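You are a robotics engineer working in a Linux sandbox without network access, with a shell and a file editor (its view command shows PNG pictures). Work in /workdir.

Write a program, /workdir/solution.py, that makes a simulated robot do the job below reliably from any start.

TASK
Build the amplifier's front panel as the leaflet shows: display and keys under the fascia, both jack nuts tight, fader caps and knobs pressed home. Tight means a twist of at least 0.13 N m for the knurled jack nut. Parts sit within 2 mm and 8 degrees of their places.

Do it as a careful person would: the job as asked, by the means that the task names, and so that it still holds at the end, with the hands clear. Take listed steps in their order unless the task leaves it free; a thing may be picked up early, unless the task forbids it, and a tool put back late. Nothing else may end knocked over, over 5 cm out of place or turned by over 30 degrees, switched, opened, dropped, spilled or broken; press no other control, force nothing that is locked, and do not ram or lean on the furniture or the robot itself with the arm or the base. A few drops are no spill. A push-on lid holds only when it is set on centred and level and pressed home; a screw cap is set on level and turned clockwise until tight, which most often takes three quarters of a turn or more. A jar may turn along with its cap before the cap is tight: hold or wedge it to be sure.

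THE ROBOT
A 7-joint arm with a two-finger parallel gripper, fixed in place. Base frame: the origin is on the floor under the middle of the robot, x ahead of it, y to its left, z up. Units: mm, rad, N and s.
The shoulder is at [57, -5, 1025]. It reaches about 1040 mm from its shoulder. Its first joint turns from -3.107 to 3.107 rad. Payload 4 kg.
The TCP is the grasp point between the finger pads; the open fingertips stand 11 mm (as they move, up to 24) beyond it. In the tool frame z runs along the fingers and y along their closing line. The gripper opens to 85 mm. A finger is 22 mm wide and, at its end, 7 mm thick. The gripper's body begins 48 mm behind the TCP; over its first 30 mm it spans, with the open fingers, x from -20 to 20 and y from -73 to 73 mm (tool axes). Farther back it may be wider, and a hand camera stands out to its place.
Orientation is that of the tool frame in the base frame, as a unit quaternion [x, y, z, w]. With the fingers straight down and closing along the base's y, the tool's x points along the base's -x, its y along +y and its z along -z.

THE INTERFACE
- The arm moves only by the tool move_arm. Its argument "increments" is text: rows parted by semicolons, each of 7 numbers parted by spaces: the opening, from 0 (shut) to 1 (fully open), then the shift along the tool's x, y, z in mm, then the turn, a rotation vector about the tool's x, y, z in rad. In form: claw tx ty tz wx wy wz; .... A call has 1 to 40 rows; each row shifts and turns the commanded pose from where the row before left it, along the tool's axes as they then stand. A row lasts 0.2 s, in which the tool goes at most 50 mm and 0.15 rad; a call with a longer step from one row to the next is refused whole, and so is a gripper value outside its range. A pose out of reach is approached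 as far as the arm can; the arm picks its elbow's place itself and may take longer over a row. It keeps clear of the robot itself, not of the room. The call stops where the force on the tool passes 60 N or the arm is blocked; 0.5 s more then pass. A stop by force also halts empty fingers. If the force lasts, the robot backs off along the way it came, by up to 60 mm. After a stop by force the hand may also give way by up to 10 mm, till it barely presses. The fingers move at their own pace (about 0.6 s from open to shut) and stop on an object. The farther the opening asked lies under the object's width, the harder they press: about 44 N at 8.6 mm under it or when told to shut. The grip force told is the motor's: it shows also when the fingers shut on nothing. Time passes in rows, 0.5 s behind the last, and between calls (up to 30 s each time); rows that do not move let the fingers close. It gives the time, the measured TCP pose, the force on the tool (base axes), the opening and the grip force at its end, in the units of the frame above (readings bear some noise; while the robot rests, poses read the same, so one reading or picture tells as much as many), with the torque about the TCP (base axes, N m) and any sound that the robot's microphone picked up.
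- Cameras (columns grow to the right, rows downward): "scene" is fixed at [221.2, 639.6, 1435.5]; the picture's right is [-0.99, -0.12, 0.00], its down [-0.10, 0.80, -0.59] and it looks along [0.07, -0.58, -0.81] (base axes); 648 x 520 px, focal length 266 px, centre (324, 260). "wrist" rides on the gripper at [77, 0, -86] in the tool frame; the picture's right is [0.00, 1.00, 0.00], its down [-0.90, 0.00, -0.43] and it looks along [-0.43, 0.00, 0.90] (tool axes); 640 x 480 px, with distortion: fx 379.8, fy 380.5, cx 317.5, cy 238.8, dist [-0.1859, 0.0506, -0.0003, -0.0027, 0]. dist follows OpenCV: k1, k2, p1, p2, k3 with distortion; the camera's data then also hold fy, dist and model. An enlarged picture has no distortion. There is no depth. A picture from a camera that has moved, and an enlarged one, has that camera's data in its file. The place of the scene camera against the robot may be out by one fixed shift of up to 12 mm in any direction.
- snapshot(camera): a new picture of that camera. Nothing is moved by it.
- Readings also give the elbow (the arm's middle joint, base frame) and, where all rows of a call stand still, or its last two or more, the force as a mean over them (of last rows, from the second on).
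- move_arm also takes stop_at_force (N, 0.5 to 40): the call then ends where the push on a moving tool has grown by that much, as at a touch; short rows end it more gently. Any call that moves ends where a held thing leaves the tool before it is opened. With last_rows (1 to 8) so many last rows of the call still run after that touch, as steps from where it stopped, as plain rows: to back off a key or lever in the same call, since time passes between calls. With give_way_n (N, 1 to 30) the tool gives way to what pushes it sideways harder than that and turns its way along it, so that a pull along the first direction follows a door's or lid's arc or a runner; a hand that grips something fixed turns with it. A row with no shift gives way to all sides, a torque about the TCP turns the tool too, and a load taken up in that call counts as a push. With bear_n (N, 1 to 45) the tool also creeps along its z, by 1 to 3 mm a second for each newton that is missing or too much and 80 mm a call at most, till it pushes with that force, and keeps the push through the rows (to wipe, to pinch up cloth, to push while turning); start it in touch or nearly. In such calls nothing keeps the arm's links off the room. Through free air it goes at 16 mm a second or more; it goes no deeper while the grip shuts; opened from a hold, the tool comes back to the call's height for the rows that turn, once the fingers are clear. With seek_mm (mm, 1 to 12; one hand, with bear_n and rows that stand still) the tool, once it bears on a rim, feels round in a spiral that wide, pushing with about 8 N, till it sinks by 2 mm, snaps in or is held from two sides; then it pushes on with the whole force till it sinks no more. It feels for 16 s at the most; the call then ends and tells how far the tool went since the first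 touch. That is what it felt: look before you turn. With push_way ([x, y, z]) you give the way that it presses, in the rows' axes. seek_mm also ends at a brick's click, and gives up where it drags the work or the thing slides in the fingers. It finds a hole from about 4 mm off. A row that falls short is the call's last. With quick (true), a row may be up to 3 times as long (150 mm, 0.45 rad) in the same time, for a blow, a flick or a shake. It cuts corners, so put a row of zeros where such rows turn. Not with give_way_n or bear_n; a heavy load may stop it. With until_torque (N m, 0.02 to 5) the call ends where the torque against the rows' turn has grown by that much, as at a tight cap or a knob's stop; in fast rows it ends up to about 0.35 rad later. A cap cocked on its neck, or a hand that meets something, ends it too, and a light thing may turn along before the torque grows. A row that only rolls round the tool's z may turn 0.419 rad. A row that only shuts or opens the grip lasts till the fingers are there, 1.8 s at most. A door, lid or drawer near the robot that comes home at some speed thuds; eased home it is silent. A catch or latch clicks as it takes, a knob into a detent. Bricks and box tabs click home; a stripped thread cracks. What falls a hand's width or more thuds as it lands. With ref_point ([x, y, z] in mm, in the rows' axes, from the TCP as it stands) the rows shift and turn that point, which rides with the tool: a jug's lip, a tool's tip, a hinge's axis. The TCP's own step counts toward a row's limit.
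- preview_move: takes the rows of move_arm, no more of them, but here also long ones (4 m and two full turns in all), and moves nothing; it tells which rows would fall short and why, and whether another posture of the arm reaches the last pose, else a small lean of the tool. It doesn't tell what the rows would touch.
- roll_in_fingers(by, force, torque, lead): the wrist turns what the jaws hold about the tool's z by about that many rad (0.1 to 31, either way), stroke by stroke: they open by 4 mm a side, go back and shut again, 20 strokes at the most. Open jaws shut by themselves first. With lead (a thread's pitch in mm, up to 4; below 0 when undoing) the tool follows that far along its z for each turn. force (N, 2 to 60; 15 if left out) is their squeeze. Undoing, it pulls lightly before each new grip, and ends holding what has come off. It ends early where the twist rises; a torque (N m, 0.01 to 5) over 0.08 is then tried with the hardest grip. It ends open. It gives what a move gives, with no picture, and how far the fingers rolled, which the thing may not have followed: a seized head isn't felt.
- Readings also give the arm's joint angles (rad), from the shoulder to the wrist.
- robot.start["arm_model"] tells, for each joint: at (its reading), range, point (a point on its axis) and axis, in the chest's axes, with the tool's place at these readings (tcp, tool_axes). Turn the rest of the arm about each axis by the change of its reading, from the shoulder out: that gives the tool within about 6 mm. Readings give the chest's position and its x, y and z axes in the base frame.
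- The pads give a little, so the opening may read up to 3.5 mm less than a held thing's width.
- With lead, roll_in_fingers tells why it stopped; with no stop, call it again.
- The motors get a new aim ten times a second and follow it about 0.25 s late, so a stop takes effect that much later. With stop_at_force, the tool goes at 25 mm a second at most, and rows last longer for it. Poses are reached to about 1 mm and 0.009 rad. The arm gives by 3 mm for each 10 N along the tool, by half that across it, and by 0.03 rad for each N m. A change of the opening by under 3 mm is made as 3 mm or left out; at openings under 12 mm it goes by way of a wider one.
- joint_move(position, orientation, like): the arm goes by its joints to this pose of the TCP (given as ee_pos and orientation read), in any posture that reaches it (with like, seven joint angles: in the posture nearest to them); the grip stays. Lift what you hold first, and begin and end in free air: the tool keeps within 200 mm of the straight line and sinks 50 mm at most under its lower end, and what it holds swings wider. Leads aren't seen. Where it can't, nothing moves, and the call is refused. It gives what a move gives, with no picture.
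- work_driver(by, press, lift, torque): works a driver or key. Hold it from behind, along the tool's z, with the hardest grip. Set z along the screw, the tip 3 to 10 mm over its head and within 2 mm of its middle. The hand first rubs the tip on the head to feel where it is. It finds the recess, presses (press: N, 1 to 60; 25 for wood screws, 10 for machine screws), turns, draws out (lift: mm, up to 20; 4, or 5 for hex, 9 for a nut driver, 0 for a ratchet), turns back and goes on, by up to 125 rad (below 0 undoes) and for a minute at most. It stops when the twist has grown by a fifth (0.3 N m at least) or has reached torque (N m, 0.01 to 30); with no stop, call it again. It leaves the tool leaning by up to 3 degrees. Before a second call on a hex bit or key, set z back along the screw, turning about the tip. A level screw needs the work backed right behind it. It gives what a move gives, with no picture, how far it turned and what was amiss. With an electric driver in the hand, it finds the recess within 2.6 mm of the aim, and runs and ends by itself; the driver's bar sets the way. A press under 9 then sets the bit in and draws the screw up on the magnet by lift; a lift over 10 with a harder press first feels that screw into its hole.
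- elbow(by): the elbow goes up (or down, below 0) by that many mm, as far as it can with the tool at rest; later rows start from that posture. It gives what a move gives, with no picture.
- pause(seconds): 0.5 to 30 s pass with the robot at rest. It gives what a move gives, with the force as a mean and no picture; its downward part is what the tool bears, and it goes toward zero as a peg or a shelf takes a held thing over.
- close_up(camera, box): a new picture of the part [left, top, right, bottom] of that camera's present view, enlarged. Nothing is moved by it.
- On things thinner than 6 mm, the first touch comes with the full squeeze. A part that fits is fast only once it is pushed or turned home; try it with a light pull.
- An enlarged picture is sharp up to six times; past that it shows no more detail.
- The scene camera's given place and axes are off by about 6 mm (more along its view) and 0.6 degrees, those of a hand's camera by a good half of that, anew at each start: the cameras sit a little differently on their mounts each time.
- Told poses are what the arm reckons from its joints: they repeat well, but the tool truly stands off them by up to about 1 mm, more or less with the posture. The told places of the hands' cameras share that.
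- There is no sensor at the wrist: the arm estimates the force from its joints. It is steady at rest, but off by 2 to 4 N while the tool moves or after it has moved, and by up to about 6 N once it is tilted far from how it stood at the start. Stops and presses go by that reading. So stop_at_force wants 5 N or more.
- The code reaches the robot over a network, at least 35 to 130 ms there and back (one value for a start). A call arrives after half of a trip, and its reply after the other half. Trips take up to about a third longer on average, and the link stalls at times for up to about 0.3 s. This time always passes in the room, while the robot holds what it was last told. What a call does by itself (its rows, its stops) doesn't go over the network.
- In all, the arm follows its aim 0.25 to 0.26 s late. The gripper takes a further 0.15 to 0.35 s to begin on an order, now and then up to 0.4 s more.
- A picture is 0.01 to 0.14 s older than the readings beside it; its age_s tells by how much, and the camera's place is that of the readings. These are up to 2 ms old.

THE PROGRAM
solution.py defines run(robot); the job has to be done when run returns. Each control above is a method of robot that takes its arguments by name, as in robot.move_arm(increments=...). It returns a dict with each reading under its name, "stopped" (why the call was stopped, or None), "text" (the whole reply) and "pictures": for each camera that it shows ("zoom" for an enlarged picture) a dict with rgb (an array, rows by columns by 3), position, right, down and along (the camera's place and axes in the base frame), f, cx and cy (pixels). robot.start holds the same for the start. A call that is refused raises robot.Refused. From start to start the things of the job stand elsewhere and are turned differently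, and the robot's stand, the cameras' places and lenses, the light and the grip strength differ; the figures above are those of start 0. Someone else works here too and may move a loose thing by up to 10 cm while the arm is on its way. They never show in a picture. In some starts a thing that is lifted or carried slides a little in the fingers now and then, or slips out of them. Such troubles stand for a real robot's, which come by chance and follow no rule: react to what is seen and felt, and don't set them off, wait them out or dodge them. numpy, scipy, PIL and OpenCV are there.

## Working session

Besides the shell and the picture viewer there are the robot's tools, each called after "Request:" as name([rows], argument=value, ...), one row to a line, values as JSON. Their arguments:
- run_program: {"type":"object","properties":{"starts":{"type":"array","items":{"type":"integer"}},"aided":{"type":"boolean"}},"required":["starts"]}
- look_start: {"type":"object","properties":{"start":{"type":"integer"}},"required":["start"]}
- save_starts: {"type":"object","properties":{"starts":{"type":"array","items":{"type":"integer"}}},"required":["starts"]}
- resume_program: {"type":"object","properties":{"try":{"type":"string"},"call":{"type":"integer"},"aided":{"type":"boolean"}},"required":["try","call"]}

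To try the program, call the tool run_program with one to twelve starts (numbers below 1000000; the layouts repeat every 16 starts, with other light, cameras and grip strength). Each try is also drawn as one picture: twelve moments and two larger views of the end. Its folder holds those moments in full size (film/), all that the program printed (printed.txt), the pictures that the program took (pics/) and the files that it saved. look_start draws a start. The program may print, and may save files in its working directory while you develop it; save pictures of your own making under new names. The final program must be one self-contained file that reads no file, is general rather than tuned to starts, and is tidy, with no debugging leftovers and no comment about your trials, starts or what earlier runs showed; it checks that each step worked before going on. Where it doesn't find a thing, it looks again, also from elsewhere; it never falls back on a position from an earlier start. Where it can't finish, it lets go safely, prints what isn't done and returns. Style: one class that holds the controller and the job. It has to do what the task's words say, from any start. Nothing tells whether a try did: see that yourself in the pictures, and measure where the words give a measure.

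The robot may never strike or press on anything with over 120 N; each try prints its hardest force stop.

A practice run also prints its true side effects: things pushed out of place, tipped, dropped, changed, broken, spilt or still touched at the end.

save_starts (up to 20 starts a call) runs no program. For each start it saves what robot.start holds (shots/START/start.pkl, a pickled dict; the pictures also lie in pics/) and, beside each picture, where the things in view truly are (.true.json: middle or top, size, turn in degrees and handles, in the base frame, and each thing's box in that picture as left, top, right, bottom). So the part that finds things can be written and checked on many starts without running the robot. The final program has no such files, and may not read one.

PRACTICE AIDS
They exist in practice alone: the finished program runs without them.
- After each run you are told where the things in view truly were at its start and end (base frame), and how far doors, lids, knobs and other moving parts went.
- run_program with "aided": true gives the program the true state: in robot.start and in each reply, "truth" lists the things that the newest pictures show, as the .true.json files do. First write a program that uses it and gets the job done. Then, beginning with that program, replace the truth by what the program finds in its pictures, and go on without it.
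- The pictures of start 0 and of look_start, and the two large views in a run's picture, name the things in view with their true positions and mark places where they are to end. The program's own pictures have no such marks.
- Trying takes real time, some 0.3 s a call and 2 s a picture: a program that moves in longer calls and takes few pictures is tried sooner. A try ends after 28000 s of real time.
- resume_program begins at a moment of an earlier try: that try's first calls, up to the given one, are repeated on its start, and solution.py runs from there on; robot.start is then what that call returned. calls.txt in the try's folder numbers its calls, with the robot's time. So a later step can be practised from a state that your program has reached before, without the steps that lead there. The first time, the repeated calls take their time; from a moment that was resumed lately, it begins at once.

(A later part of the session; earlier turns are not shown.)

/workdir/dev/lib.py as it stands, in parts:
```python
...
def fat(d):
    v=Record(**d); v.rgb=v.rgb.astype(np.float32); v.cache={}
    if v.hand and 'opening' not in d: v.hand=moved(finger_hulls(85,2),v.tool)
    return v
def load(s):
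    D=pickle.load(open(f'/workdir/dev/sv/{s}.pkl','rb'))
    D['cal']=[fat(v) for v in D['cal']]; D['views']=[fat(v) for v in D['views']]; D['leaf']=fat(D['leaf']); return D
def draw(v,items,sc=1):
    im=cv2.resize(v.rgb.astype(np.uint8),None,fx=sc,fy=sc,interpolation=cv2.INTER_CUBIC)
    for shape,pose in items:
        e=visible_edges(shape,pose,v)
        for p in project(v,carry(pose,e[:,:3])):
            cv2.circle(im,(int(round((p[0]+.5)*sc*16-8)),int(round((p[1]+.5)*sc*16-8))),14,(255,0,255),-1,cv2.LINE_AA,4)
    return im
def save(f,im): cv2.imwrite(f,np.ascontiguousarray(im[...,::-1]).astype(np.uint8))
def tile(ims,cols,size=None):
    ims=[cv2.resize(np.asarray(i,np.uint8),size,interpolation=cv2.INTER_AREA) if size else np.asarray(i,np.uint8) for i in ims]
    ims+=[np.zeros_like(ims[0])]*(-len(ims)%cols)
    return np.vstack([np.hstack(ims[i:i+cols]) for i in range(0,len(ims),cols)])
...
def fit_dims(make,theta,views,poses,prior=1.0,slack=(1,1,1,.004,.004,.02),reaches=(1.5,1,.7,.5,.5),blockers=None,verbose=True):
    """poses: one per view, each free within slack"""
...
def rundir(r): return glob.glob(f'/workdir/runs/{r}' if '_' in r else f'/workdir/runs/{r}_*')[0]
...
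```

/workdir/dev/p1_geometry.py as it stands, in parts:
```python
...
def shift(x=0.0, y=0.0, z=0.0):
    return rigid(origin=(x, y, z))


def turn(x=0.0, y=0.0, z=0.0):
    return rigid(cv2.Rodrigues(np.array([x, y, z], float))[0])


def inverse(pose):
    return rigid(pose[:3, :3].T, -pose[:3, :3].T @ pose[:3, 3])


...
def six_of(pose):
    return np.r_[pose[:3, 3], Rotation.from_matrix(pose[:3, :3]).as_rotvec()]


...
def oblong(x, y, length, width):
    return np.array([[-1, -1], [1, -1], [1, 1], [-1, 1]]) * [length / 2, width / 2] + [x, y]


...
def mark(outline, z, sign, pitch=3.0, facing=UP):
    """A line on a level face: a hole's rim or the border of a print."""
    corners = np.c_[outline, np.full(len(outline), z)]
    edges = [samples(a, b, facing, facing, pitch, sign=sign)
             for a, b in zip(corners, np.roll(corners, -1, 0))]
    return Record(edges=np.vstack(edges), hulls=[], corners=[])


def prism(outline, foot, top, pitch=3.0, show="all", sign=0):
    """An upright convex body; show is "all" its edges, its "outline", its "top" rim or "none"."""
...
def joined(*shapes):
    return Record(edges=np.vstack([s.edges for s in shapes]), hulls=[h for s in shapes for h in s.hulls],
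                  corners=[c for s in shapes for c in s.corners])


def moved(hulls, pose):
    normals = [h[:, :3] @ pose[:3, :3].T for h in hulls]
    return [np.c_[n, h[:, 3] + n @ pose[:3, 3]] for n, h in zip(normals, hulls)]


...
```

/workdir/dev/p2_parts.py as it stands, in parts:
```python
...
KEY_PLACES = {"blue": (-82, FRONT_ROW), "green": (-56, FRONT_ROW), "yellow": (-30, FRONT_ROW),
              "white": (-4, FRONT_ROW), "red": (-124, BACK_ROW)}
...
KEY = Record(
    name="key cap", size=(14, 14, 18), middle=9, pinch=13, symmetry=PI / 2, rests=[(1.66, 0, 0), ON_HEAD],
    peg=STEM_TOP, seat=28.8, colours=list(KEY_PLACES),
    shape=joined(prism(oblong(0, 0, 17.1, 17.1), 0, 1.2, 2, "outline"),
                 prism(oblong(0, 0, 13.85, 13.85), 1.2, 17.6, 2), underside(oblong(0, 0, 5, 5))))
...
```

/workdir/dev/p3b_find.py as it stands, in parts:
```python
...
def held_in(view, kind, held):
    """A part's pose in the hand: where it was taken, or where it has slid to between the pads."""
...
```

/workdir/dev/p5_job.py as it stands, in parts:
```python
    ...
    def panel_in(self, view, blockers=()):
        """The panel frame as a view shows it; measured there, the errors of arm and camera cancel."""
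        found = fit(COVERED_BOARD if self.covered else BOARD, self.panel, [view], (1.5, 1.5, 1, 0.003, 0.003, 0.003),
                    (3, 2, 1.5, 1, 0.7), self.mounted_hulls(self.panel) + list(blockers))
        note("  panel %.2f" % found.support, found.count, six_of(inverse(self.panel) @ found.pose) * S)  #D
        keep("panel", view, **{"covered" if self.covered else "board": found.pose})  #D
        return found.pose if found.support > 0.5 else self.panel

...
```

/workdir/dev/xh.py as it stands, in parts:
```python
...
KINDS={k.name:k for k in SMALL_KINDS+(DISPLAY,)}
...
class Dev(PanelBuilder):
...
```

```bash
cd /workdir && cat > /tmp/t2.py <<'E'
exec(open('/workdir/dev/lib.py').read())
for r in ('011','013'):
    L=pickle.load(open(rundir(r)+'/data.pkl','rb'))
    for l in L:
        if 'prior' in l and l['tag'] in KINDS:
            v=fat(l['view']); t0=time.time(); k=KINDS[l['tag']]; print(k.name,end='')
            held_in(v,k,inverse(v.tool)@l['prior'])
            held_in(v,k,shift(3,0,-3)@inverse(v.tool)@l['prior']@shift(z=k.pinch)@turn(y=0)@shift(z=-k.pinch))
print(time.time()-t0)
b=Dev.__new__(Dev); b.covered=True; b.mounted=[(KEY,shift(*p,KEY.seat)) for p in KEY_PLACES.values()]; b.panel=pickle.load(open('/workdir/runs/011_start21/state.pkl','rb'))['panel']
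for l in L:
    if l['tag'] in('hover','end'):
        v=fat(l['view']); v.call=0; b.panel_in(v,moved(KINDS[l['kind']].shape.hulls,l['pose']) if 'pose' in l else ())
E
timeout 550 python /tmp/t2.py
```

```text
display  held 0.86 [ 0.28 -0.35  0.01 -0.14 -4.39  6.96] slid 0.84 [ 0.26 -0.35  0.07 -0.04 -6.67  7.08]
  held 0.54 [-0.97 -0.1   0.15  0.33 24.78  9.03] slid 0.83 [-2.69 -0.35  3.    0.66 -5.59  7.05]
key cap  held 0.65 [-0.88  0.21 -0.22 -0.31 -5.33  2.21] slid 0.68 [-5.06 -0.28  5.35  1.16 63.13  2.21]
  held 0.59 [-0.17  0.52 -0.02  0.3   0.03  1.46] slid 0.50 [-7.2  -0.14  6.97  0.8  53.46  2.52]
key cap  held 0.70 [ 0.18  0.08  0.05  3.29 -1.51 -0.05] slid 0.72 [-1.28  0.01  1.75  1.81 65.71  1.48]
  held 0.56 [-0.41  0.32 -0.11  1.71  1.67  0.81] slid 0.75 [-4.2   0.01  4.64  1.92 65.15  1.32]
key cap  held 0.58 [ 0.23 -0.23  0.03 -1.86  0.22  1.2 ] slid 0.74 [-1.31 -0.44  1.88 -3.78 68.35  1.43]
  held 0.50 [-0.35  0.01 -0.09 -1.09  2.25  0.39] slid 0.74 [-4.22 -0.43  4.75 -2.58 66.9   2.31]
key cap  held 0.60 [-0.2  -0.2  -0.05  0.45 -1.84 -0.19] slid 0.76 [-1.14 -0.14  1.07  2.56 38.56 -0.63]
  held 0.52 [-0.6   0.06 -0.24  0.46  1.53 -1.1 ] slid 0.71 [-4.02 -0.16  3.89  2.69 37.1  -0.42]
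key cap  held 0.68 [-0.57  0.16 -0.15  1.58 -1.22  1.39] slid 0.73 [-2.59 -0.06  2.31  3.25 62.31 -1.38]
  held 0.52 [ 0.18  0.3   0.07  2.34  0.72 -0.38] slid 0.66 [-5.44  0.02  5.09  0.82 63.35  0.88]
jack nut  held 0.67 [-0.42 -0.18 -0.13  0.08 -0.75  0.  ] slid 0.62 [ -0.68  -0.08  -0.94  -1.01 223.53   0.13]
  held 0.55 [-0.93 -0.21 -0.33 -1.   -1.87 -0.01] slid 0.60 [ -4.71  -0.19   3.76   1.59 178.06   0.72]
fader cap  held 0.75 [-0.31  0.28 -0.1  -0.12  1.54  0.61] slid 0.75 [-4.59 -0.08  6.39 -0.13 99.98 -0.79]
  held 0.67 [-0.97  0.43 -0.29  0.29  3.28  1.59] slid 0.77 [-6.15  0.05  7.19 -0.37 74.16 -0.59]
fader cap  held 0.56 [-0.55 -0.25 -0.18 -1.64 -0.38  3.57] slid 0.67 [-2.67 -0.4   2.2   0.03 33.31  3.18]
  held 0.62 [-1.3  -0.28 -0.4   0.99 -0.93  0.63] slid 0.68 [-5.53 -0.4   5.    0.82 33.28  3.82]
tone knob  held 0.74 [ 0.14 -0.24  0.05 -2.25 -1.41  0.04] slid 0.74 [ -0.15  -0.26   0.02  -0.22 -31.07  -0.1 ]
  held 0.60 [-0.59  0.03 -0.17 -2.11  2.22  0.02] slid 0.72 [ -3.93  -0.26   4.32  -0.15 -22.12   0.85]
volume knob  held 0.65 [ 0.2  -0.06  0.06 -0.29 -0.21 -0.28] slid 0.62 [-0.46 -0.06  0.79  0.82 33.33  0.18]
  held 0.55 [-0.18 -0.2   0.03  1.73  1.21  0.4 ] slid 0.68 [-2.42 -0.04  2.71  1.94 65.2   0.29]
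0.3945600986480713
  panel 0.87 140 [-0.22 -0.56  0.5   0.1  -0.25 -1.27]
  panel 0.88 173 [ 0.38 -0.13  0.79 -0.62 -0.38 -0.29]
  panel 0.79 112 [ 0.14  0.9   0.2  -0.18  0.13  0.04]
  panel 0.69 53 [ 0.13  1.44  0.2  -0.33 -0.13 -0.02]
  panel 0.86 254 [ 0.85 -0.66  0.59  0.12 -1.64 -2.29]
  panel 0.86 288 [ 0.56 -0.06  0.6  -0.01  0.51 -1.15]
  panel 0.70 185 [ 0.74  0.72  0.01 -0.16 -0.71 -1.11]
  panel 0.72 208 [ 0.69  1.07  0.67 -0.29 -0.02 -0.67]
```

```bash
cd /workdir && cat > /tmp/t3.py <<'E'
exec(open('/workdir/dev/lib.py').read())
ims=[]
for r in ('011','013'):
    L=pickle.load(open(rundir(r)+'/data.pkl','rb'))
    for l in L:
        if 'prior' in l and l['tag'] in ('key cap','fader cap'):
            v=fat(l['view']); v.rgb=255*(v.rgb/255)**.7; ims.append(draw(v,[(KINDS[l['tag']].shape,l['prior'])],2)[60:860,240:1040])
save('/tmp/a.png',tile([ims[i] for i in (0,2,3,4,5,6)],3,(660,660)))
E
timeout 550 python /tmp/t3.py
```

```text
(no output)
```

View /tmp/a.png

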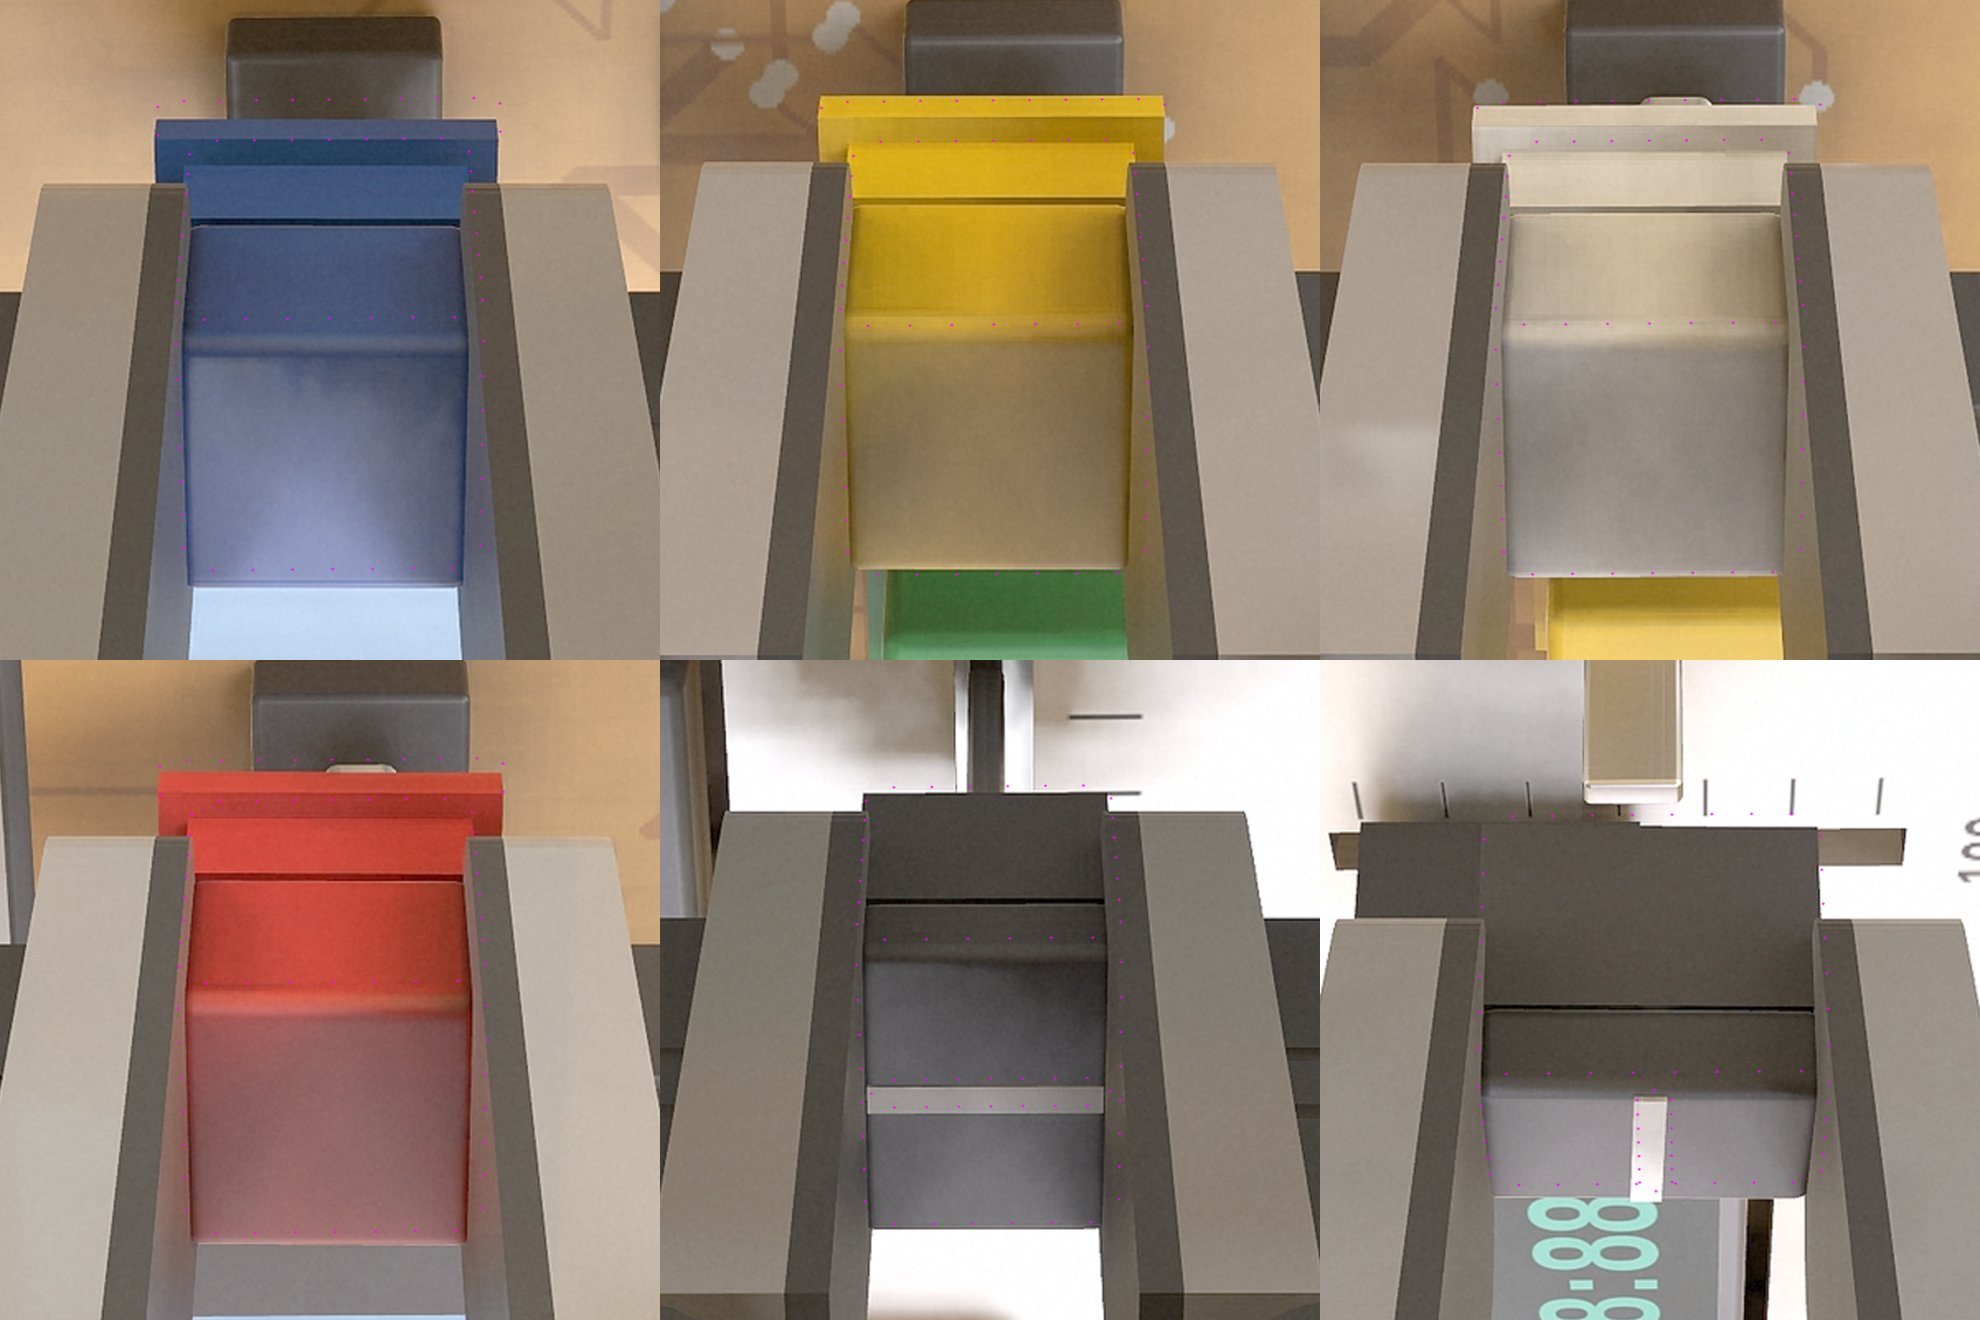

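```bash
cd /workdir && cat > /tmp/t3.py <<'E'
exec(open('/workdir/dev/lib.py').read())
D={}
for r in ('011','013'):
    L=pickle.load(open(rundir(r)+'/data.pkl','rb'))
    for l in L:
        if 'prior' in l: D.setdefault(l['tag'],[]).append((fat(l['view']),l['pose']))
key=lambda t:joined(prism(oblong(0,0,t[0],t[0]),0,t[1],2),prism(oblong(0,0,t[2],t[2]),t[1],t[3],2,'top',1),prism(oblong(0,0,t[4],t[4]),t[3],t[5],2,'outline'))
V,P=zip(*D['key cap']); t,Q=fit_dims(key,[17.2,1.5,14,7.3,13.7,17.7],V,P,prior=np.array([.3,.5,.05,1,.3,.3]),slack=(.7,.7,.15,.003,.003,.005),reaches=(1,.7,.5,.5,.4))
ims=[draw(v,[(key(t),q)],2)[60:860,240:1040] for v,q in zip(V,Q)][1:]
for p,q in zip(P,Q): print(six_of(inverse(p)@q)*S)
fad=lambda t:joined(prism(oblong(0,0,t[0],t[1]),0,t[2],2,sign=1),prism(oblong(0,0,t[3],t[4]),t[2],t[5],2,'outline'),mark(oblong(0,0,t[6],t[7]),t[8],-1,1.5))
V,P=zip(*D['fader cap']); t,Q=fit_dims(fad,[12,16,9.7,11.7,15.7,13.7,11.5,1.55,14.2],V,P,prior=np.array([.05,.05,1,.3,.3,.3,.5,.2,.2]),slack=(.7,.7,.15,.003,.003,.005),reaches=(1,.7,.5,.5,.4))
ims+=[draw(v,[(fad(t),q)],2)[60:860,240:1040] for v,q in zip(V,Q)]
for p,q in zip(P,Q): print(six_of(inverse(p)@q)*S)
save('/tmp/a.png',tile(ims,3,(660,660)))
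E
timeout 550 python /tmp/t3.py
```

```text
[17.26  0.01 13.89  6.93 12.98 18.03] median miss 0.02671666518612116
[ 0.24 -0.48 -0.09  2.4  -1.13 -6.51]
[ 0.03 -0.34  0.04  1.87  1.3  -6.06]
[ 0.04  0.03  0.05  2.2   0.67 -3.  ]
[ 0.13 -0.02 -0.05  0.96 -0.22 -2.67]
[ 0.17 -0.34 -0.04  2.89  0.28 -7.32]
[11.92 15.99  9.56 11.09 15.26 14.1  10.98  1.5  14.29] median miss 0.04976653819849373
[ 0.48  0.06 -0.09 -0.73  1.05 -4.  ]
[-0.    0.04 -0.01  2.09 -0.24 -4.68]
```

View /tmp/a.png

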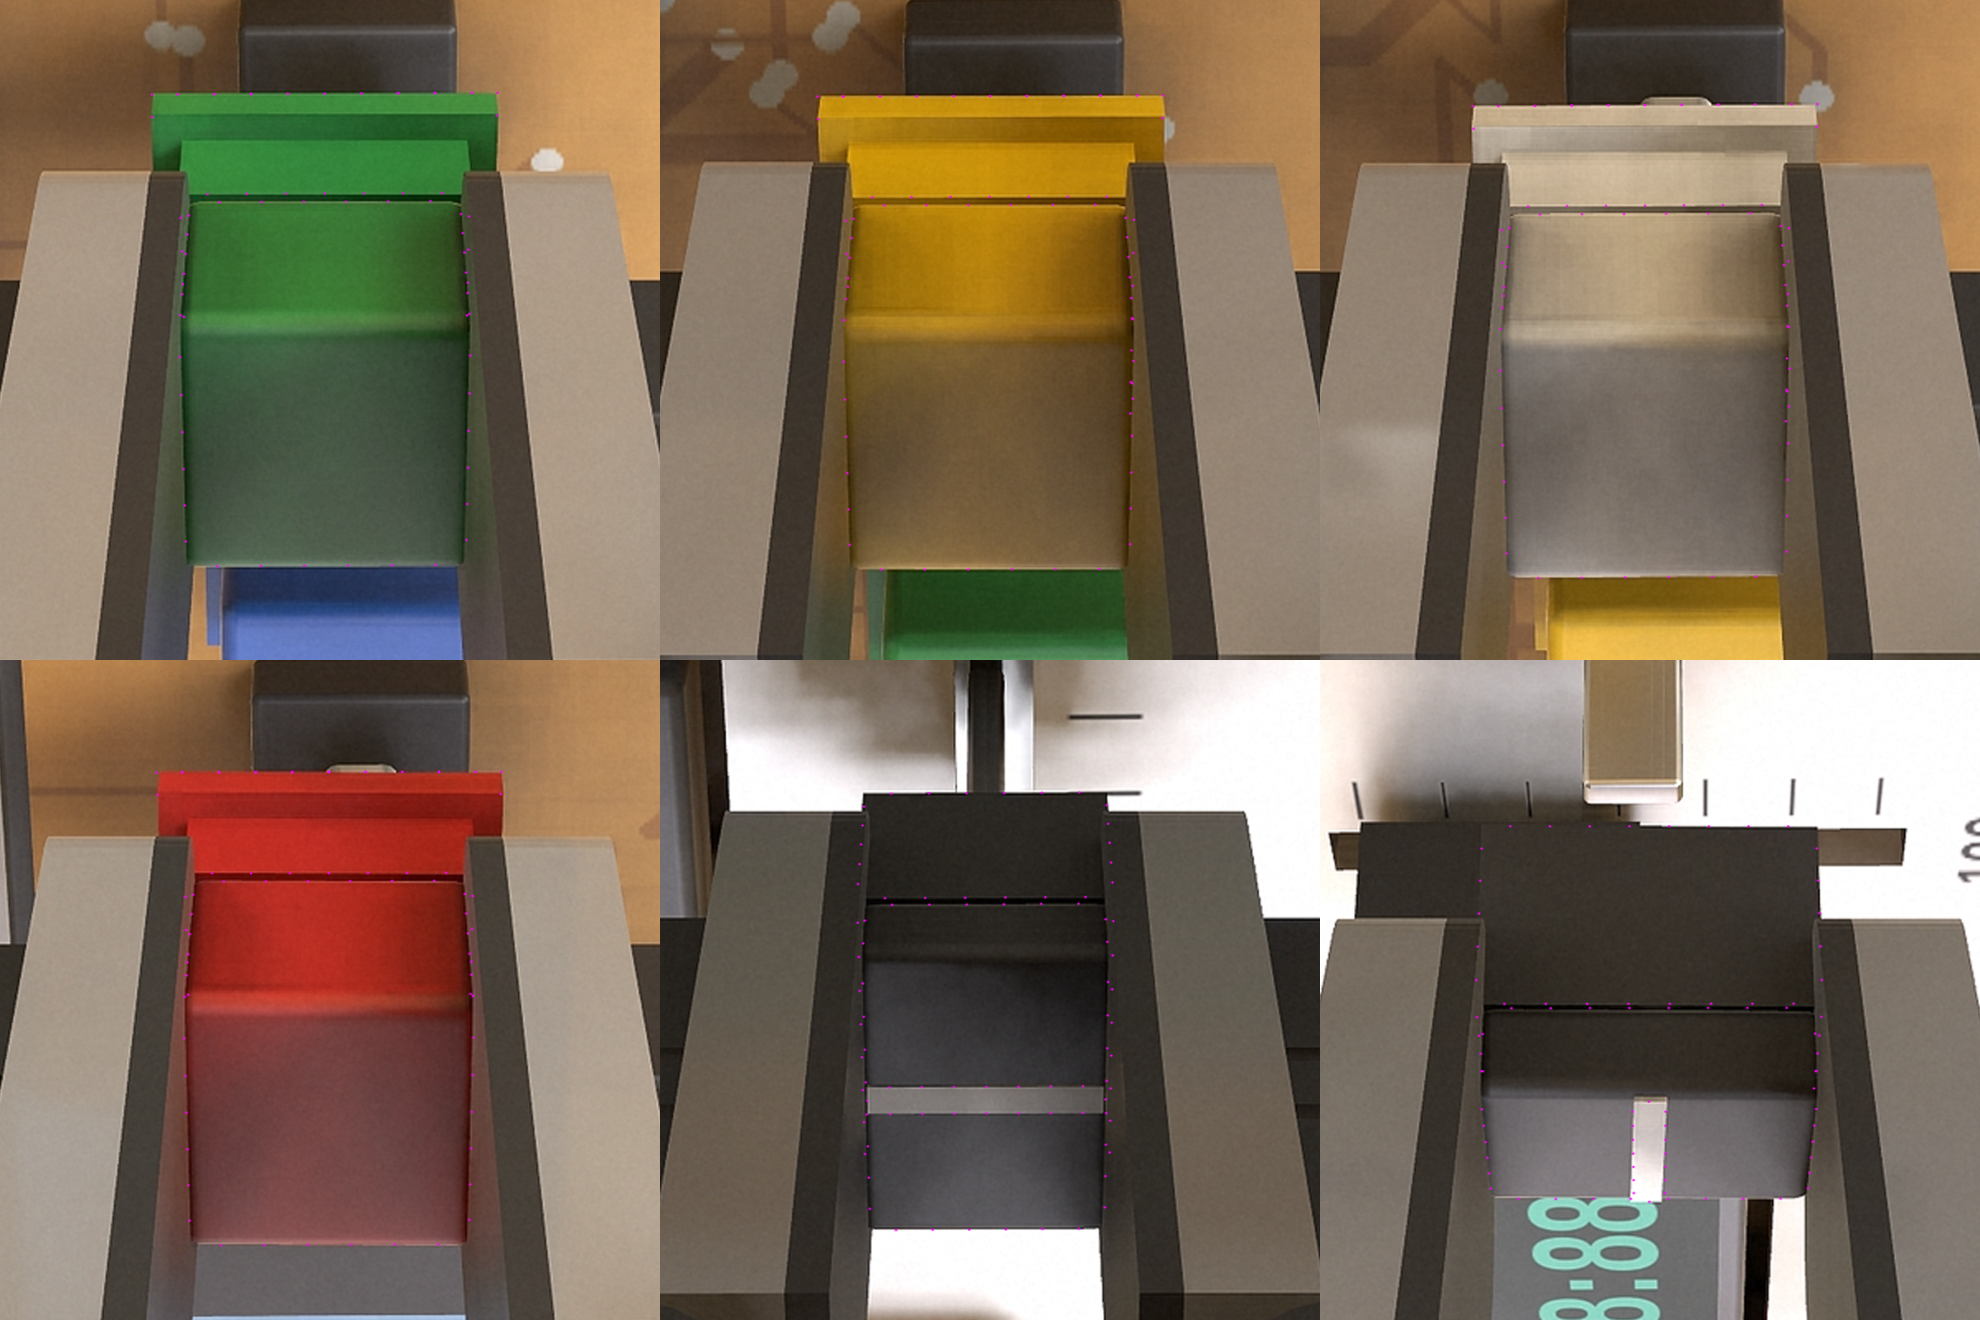

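```bash
cd /workdir; ls -la dev; wc -l dev/p*.py dev/x*.py; cat dev/mk.sh; cat dev/p1_geometry.py dev/p2_parts.py
```

```text
total 56128
drwxr-xr-x 3 agent agent     4096 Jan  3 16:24 .
drwxr-xr-x 7 agent agent     4096 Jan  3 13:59 ..
-rw-r--r-- 1 agent agent     3224 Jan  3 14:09 P_board.pkl
-rw-r--r-- 1 agent agent     2562 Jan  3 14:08 P_fascia.pkl
-rw-r--r-- 1 agent agent     3206 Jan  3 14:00 base.py
-rw-r--r-- 1 agent agent 29510746 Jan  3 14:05 data5.pkl
-rw-r--r-- 1 agent agent      950 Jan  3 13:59 e1.py
-rw-r--r-- 1 agent agent      908 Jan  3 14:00 e2.py
-rw-r--r-- 1 agent agent     2240 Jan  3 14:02 e3.py
-rw-r--r-- 1 agent agent      959 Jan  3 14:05 e4.py
-rw-r--r-- 1 agent agent     1364 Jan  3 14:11 e5.py
-rw-r--r-- 1 agent agent     3532 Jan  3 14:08 fit0.py
-rw-r--r-- 1 agent agent     1583 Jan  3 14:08 g1.py
-rw-r--r-- 1 agent agent     2554 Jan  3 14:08 g2.py
-rw-r--r-- 1 agent agent     2114 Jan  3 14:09 g3.py
-rw-r--r-- 1 agent agent     3623 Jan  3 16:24 lib.py
-rw-r--r-- 1 agent agent      130 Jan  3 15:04 mk.sh
-rw-r--r-- 1 agent agent      518 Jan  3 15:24 mkstate.py
-rw-r--r-- 1 agent agent      325 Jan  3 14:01 mont.py
-rw-r--r-- 1 agent agent     6222 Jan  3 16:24 p1_geometry.py
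-rw-r--r-- 1 agent agent     5847 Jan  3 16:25 p2_parts.py
-rw-r--r-- 1 agent agent    11988 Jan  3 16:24 p3_vision.py
-rw-r--r-- 1 agent agent    12452 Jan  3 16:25 p3b_find.py
-rw-r--r-- 1 agent agent     4586 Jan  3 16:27 p3c_room.py
-rw-r--r-- 1 agent agent    10533 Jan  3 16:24 p4_arm.py
-rw-r--r-- 1 agent agent    26376 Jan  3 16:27 p5_job.py
-rw-r--r-- 1 agent agent 13831733 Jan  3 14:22 parts0.pkl
-rw-r--r-- 1 agent agent 13831733 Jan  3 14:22 parts5.pkl
-rw-r--r-- 1 agent agent      482 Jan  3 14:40 recal.py
-rw-r--r-- 1 agent agent      655 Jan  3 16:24 show.py
-rw-r--r-- 1 agent agent     4801 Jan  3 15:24 state.txt
drwxr-xr-x 2 agent agent     4096 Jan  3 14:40 sv
-rw-r--r-- 1 agent agent      576 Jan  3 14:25 t1.py
-rw-r--r-- 1 agent agent      806 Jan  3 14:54 t10.py
-rw-r--r-- 1 agent agent     1048 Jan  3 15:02 t11.py
-rw-r--r-- 1 agent agent      618 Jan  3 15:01 t12.py
-rw-r--r-- 1 agent agent     1529 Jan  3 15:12 t13.py
-rw-r--r-- 1 agent agent      793 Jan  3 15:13 t14.py
-rw-r--r-- 1 agent agent     2196 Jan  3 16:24 t15.py
-rw-r--r-- 1 agent agent      305 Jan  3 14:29 t2.py
-rw-r--r-- 1 agent agent      318 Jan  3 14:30 t3.py
-rw-r--r-- 1 agent agent      288 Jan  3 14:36 t4.py
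-rw-r--r-- 1 agent agent     1384 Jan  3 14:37 t5.py
-rw-r--r-- 1 agent agent     1423 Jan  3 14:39 t6.py
-rw-r--r-- 1 agent agent      460 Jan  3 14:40 t7.py
-rw-r--r-- 1 agent agent     1758 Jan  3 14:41 t8.py
-rw-r--r-- 1 agent agent     1134 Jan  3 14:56 t9.py
-rw-r--r-- 1 agent agent     1583 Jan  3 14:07 vis0.py
-rw-r--r-- 1 agent agent     1044 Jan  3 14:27 x1.py
-rw-r--r-- 1 agent agent     2683 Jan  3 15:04 x2.py
-rw-r--r-- 1 agent agent     5900 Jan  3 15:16 x3.py
-rw-r--r-- 1 agent agent     5904 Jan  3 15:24 x4.py
-rw-r--r-- 1 agent agent     9613 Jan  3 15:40 x5.py
-rw-r--r-- 1 agent agent       48 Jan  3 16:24 xa.py
-rw-r--r-- 1 agent agent     2907 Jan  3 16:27 xh.py
   167 dev/p1_geometry.py
   102 dev/p2_parts.py
   254 dev/p3_vision.py
   243 dev/p3b_find.py
    81 dev/p3c_room.py
   210 dev/p4_arm.py
   513 dev/p5_job.py
    17 dev/x1.py
    40 dev/x2.py
    86 dev/x3.py
    20 dev/x4.py
    71 dev/x5.py
     2 dev/xa.py
    47 dev/xh.py
  1853 total
cd /workdir; cat dev/p[0-9]*_*.py dev/xh.py dev/$1.py > solution.py; python -c "import ast;ast.parse(open('solution.py').read())"
"""Assemble the amplifier's front panel as its leaflet shows.

The hand camera does the measuring: edge models of the parts are fitted to its
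pictures. The "panel frame" lies under the middle of the control board, on the
blue job board, with x to the right of the lettering and y to its top.
Lengths are in mm; poses are 4 x 4 matrices.
"""
import functools
import itertools
import math
from types import SimpleNamespace as Record

import cv2
import numpy as np
from scipy.optimize import least_squares
from scipy.spatial.transform import Rotation

PI = math.pi
UP = np.array([0.0, 0.0, 1.0])


# ---------------------------------------------------------------- rigid motions

def rigid(axes=np.eye(3), origin=(0, 0, 0)):
    pose = np.eye(4)
    pose[:3, :3], pose[:3, 3] = axes, origin
    return pose


def shift(x=0.0, y=0.0, z=0.0):
    return rigid(origin=(x, y, z))


def turn(x=0.0, y=0.0, z=0.0):
    return rigid(cv2.Rodrigues(np.array([x, y, z], float))[0])


def inverse(pose):
    return rigid(pose[:3, :3].T, -pose[:3, :3].T @ pose[:3, 3])


def carry(pose, points):
    return np.asarray(points, float) @ pose[:3, :3].T + pose[:3, 3]


def motion(six):
    return shift(*six[:3]) @ turn(*six[3:])


def six_of(pose):
    return np.r_[pose[:3, 3], Rotation.from_matrix(pose[:3, :3]).as_rotvec()]


def heading(pose):
    return math.atan2(pose[1, 0], pose[0, 0])


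def lean(pose):
    return math.acos(np.clip(pose[2, 2], -1, 1))


def wrap(angle, period=2 * PI):
    return (angle + period / 2) % period - period / 2


def unit(vectors):
    return vectors / (np.linalg.norm(vectors, axis=-1, keepdims=True) + 1e-9)


# ---------------------------------------------------------------- edge models
# A shape holds edge samples and convex hulls. An edge sample is a row of: point,
# tangent, the normals of its two faces, whether it shows only as a silhouette,
# and whether it is brighter outside (1), inside (-1) or either (0).

def oblong(x, y, length, width):
    return np.array([[-1, -1], [1, -1], [1, 1], [-1, 1]]) * [length / 2, width / 2] + [x, y]


def disc(x, y, diameter, sides=None):
    sides = sides or (12 if diameter < 12 else 32)
    angle = np.arange(sides) * 2 * PI / sides
    return np.c_[np.cos(angle), np.sin(angle)] * diameter / 2 / math.cos(PI / sides) + [x, y]


def samples(start, end, face_a, face_b, pitch, smooth=0, sign=0):
    count = max(1, round(np.linalg.norm(end - start) / pitch))
    share = (np.arange(count) + 0.7) / (count + 0.4)
    rest = np.r_[unit(end - start), face_a, face_b, smooth, sign]
    return np.c_[start + share[:, None] * (end - start), np.tile(rest, (count, 1))]


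def mark(outline, z, sign, pitch=3.0, facing=UP):
    """A line on a level face: a hole's rim or the border of a print."""
    corners = np.c_[outline, np.full(len(outline), z)]
    edges = [samples(a, b, facing, facing, pitch, sign=sign)
             for a, b in zip(corners, np.roll(corners, -1, 0))]
    return Record(edges=np.vstack(edges), hulls=[], corners=[])


def prism(outline, foot, top, pitch=3.0, show="all", sign=0):
    """An upright convex body; show is "all" its edges, its "outline", its "top" rim or "none"."""
    low = np.c_[outline, np.full(len(outline), foot)]
    high = low + (top - foot) * UP
    sides = unit(np.cross(np.roll(low, -1, 0) - low, UP))
    hull = np.vstack([np.c_[sides, (sides * low).sum(1)], [0, 0, 1, top], [0, 0, -1, -foot]])
    edges = [np.zeros((0, 14))]
    smooth = show == "outline"
    for i in range(len(outline) if show != "none" else 0):
        edges.append(samples(high[i - 1], high[i], UP, sides[i - 1], pitch, smooth, sign))
        if show != "top":
            edges.append(samples(low[i - 1], low[i], -UP, sides[i - 1], pitch, smooth))
            edges.append(samples(low[i], high[i], sides[i - 1], sides[i], pitch, smooth or len(outline) > 4))
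    return Record(edges=np.vstack(edges), hulls=[hull], corners=[np.vstack([low, high])])


def joined(*shapes):
    return Record(edges=np.vstack([s.edges for s in shapes]), hulls=[h for s in shapes for h in s.hulls],
                  corners=[c for s in shapes for c in s.corners])


def moved(hulls, pose):
    normals = [h[:, :3] @ pose[:3, :3].T for h in hulls]
    return [np.c_[n, h[:, 3] + n @ pose[:3, 3]] for n, h in zip(normals, hulls)]


def placed(shape, pose):
    """The shape, moved to a pose."""
    edges = shape.edges.copy()
    edges[:, :12] = (edges[:, :12].reshape(-1, 3) @ pose[:3, :3].T).reshape(-1, 12)
    edges[:, :3] += pose[:3, 3]
    return Record(edges=edges, hulls=moved(shape.hulls, pose), corners=[carry(pose, c) for c in shape.corners])


def hidden(points, eye, hulls):
    """Which points have one of the hulls between them and the eye."""
    result = np.zeros(len(points), bool)
    for hull in hulls:
        depth = hull[:, 3] - 0.15 - points @ hull[:, :3].T
        rate = (eye - points) @ hull[:, :3].T
        share = depth / np.where(np.abs(rate) < 1e-9, 1e-9, rate)
        enter = np.where(rate < -1e-9, share, 0).max(1).clip(0)
        leave = np.where(rate > -1e-9, share, 1).min(1).clip(None, 1)
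        result |= enter < leave
    return result


def facing(edges, eye):
    """Which edge samples show from the eye, apart from what hides them."""
    a, b = [((eye - edges[:, :3]) * edges[:, i:i + 3]).sum(1) > 0 for i in (6, 9)]
    return np.where(edges[:, 12] > 0, a ^ b, a | b)


def tip_reach(opening):
    """How far the fingertips stand beyond the TCP at an opening."""
    return math.sqrt(57.5 ** 2 - (opening / 2 - 5.5) ** 2) - 33.3


def finger_hulls(opening, margin):
    """Bounds of the pads, the fingers behind them, their links and the palm, in the tool frame."""
    tip, half = tip_reach(opening), opening / 2
    blocks = [(38, -55, 55, -90, -56)]
    for side in (-1, 1):
        blocks += [(11.5, side * (half + 0.3), side * (half + 7), tip - 38, tip),
                   (8.5, side * (half + 6), side * (half + 14), tip - 38, tip - 5),
                   (20, side * (half + 2), side * (half + 39), -60, tip - 36)]
    return [prism(oblong(0, (a + b) / 2, 2 * (x + margin), abs(b - a) + 2 * margin), foot - margin, top + margin,
                  show="none").hulls[0] for x, a, b, foot, top in blocks]
# ---------------------------------------------------------------- the product

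FRONT_ROW, BACK_ROW, FADER_ROW = -22.0, 22.0, 20.0
KEY_PLACES = {"blue": (-82, FRONT_ROW), "green": (-56, FRONT_ROW), "yellow": (-30, FRONT_ROW),
              "white": (-4, FRONT_ROW), "red": (-124, BACK_ROW)}
TONE_PLACES = {"blue": (26, FRONT_ROW), "green": (56, FRONT_ROW), "red": (86, FRONT_ROW)}
VOLUME_PLACE = (112, 19)
JACK_PLACES = ((-116, FRONT_ROW), (116, FRONT_ROW))
FADER_PLACES = ((-25, 26), (-1, 18), (23, 13), (47, 20), (71, 28))
DISPLAY_PLACE = (-74, BACK_ROW)
RAIL_TOP, STEM_TOP, SOCKET_TOP, JACK_TOP, LEVER_TOP, SHAFT_TOP = 35.8, 35.9, 33.6, 47.2, 49.9, 55.0
PLATE, HANDLE_X, HANDLE_Y, HANDLE_TOP = 3.0, 150.0, 32.0, 35.0


def board_shape():
    bodies = [prism(oblong(0, 0, 336, 104), 0, 8, 16, "top"),
              prism(oblong(0, 0, 300, 84), 8, 21, show="none"),
              prism(oblong(*DISPLAY_PLACE, 60, 12), 21, SOCKET_TOP, show="none")]
    for side in (-1, 1):
        bodies.append(prism(oblong(side * 150.5, 0, 9, 84), 8, RAIL_TOP, 8, "top"))
    for x, y in FADER_PLACES:
        bodies += [prism(oblong(x, FADER_ROW, 8.7, 39.8), 21, 31.8, 5, "top", -1),
                   prism(oblong(x, y, 1.8, 4.8), 31.8, LEVER_TOP, show="none")]
    for place in KEY_PLACES.values():
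        bodies += [prism(oblong(*place, 13, 13), 21, 26.3, 5, "top"),
                   prism(oblong(*place, 3.9, 3.9), 26.3, STEM_TOP, 2, "top", -1)]
    for place in (*TONE_PLACES.values(), VOLUME_PLACE):
        bodies += [prism(disc(*place, 15.2, 16), 21, 35.6, show="top", sign=-1),
                   prism(disc(*place, 6), 35.6, SHAFT_TOP - 1, show="none"),
                   mark(disc(*place, 4.15, 8), SHAFT_TOP, -1)]
    for place in JACK_PLACES:
        bodies += [prism(oblong(*place, 15.9, 15.9), 21, RAIL_TOP, 5, "top"),
                   prism(disc(*place, 9.4), RAIL_TOP, JACK_TOP - 0.5, show="none"),
                   mark(disc(*place, 5.8), JACK_TOP, 1)]
    return joined(*bodies)


def fascia_shape():
    holes = [oblong(*place, 15.6, 15.6) for place in KEY_PLACES.values()]
    holes += [oblong(x, FADER_ROW, 4.05, 33.8) for x, _ in FADER_PLACES]
    holes += [disc(*place, 7.4) for place in (*TONE_PLACES.values(), VOLUME_PLACE)]
    holes += [disc(*place, 10.8) for place in JACK_PLACES] + [oblong(*DISPLAY_PLACE, 68.1, 24.6)]
    bodies = [mark(oblong(0, 0, 320, 88), PLATE, 0, 5)] + [mark(h, PLATE, 0, 4) for h in holes]
    for side in (-1, 1):
        x = side * HANDLE_X
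        bodies += [prism(oblong(x, 0, 9, 73), HANDLE_TOP - 9, HANDLE_TOP, show="none")]
        bodies += [prism(disc(x, y, 9), PLATE, HANDLE_TOP, show="none") for y in (-HANDLE_Y, HANDLE_Y)]
    return joined(*bodies)


BOARD, FASCIA = board_shape(), fascia_shape()
FASCIA_SEAT = shift(z=RAIL_TOP)
COVERED_BOARD = joined(BOARD, placed(FASCIA, FASCIA_SEAT), prism(oblong(0, 0, 320, 88), 8, RAIL_TOP + PLATE, show="none"))
JOB_BOARD = prism(oblong(0, -95, 716, 336), -9, 0, show="none")
FOAM = prism(oblong(-243, -218, 90, 36), 0, 10, show="none")
BENCH_TOP, BENCH_EDGE = -9.0, -302.0
BENCH_HEIGHT = 750.0

# Log ratios to the job board's blue: red over green, blue over green, and brightness.
COLOURS = {"red": (1.0, -0.18, -0.35), "green": (-0.4, -0.55, -0.4), "blue": (-0.15, 0.33, -0.25),
           "yellow": (0.35, -0.95, 0.05), "brass": (0.3, -0.6, -0.15), "white": (0.2, -0.2, 0.35),
           "silver": (0.2, -0.22, 0.2), "black": (0.12, -0.14, -0.5)}


def underside(outline):
    return mark(outline[::-1], 0, -1, 1.5, -UP)


# Each kind of loose part stands on z = 0 of its own frame. It is held between its middle and pinch;
# symmetry is the turn about z that leaves it the same (0: any); rests are the turns that lay it on
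# its other faces. In the panel frame, it meets what takes it at the height peg and is home at seat.
UPRIGHT, ON_SIDE, ON_END, ON_HEAD = (0, 0, 0), (PI / 2, 0, 0), (0, PI / 2, 0), (PI, 0, 0)
KEY = Record(
    name="key cap", size=(14, 14, 18), middle=9, pinch=13, symmetry=PI / 2, rests=[(1.66, 0, 0), ON_HEAD],
    peg=STEM_TOP, seat=28.8, colours=list(KEY_PLACES),
    shape=joined(prism(oblong(0, 0, 17.1, 17.1), 0, 1.2, 2, "outline"),
                 prism(oblong(0, 0, 13.85, 13.85), 1.2, 17.6, 2), underside(oblong(0, 0, 5, 5))))
NUT = Record(
    name="jack nut", size=(18, 18, 9), middle=4.5, pinch=8.5, symmetry=0, rests=[ON_SIDE],
    peg=JACK_TOP, seat=RAIL_TOP + PLATE, colours=["brass"],
    shape=joined(prism(disc(0, 0, 17.4), 0, 9.2), mark(disc(0, 0, 10.65, 24), 9.2, 1),
                 underside(disc(0, 0, 10.65, 24))))
FADER = Record(
    name="fader cap", size=(12, 16, 14), middle=7, pinch=10, symmetry=PI, rests=[ON_SIDE, ON_END, ON_HEAD],
    peg=LEVER_TOP, seat=39.9, colours=["black"],
    shape=joined(prism(oblong(0, 0, 12, 16), 0, 13.65, 2), mark(oblong(0, 0, 11, 1.55), 14.27, -1, 1.5)))
TONE = Record(
    name="tone knob", size=(18, 18, 19), middle=9.5, pinch=12, symmetry=0, rests=[ON_SIDE, ON_HEAD],
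    peg=SHAFT_TOP, seat=40.0, colours=list(TONE_PLACES),
    shape=joined(prism(disc(0, 0, 18.2), 0, 16.2), prism(disc(0, 0, 15), 16.2, 19, show="top"),
                 underside(disc(0, 0, 7))))
VOLUME = Record(
    name="volume knob", size=(32, 32, 20), middle=10, pinch=13, symmetry=0, rests=[ON_SIDE, ON_HEAD],
    peg=SHAFT_TOP, seat=40.0, colours=["silver"],
    shape=joined(prism(disc(0, 0, 31.6), 0, 20), underside(disc(0, 0, 7))))
DISPLAY_BODY = prism(oblong(0, 0, 65.7, 21.6), 9, 16.7)
DISPLAY = Record(
    name="display", size=(66, 22, 17), middle=12.85, pinch=15, symmetry=2 * PI, rests=[(1.7, 0, 0), (-1.7, 0, 0)],
    peg=SOCKET_TOP, seat=24.9, colours=["black"],
    shape=joined(DISPLAY_BODY, mark(oblong(0, 0, 60.1, 18), 17, 1),
                 *[prism(disc(x, 0, 2), 0, 9, show="outline") for x in (-25, 25)]))
SMALL_KINDS = (KEY, NUT, FADER, TONE, VOLUME)
```

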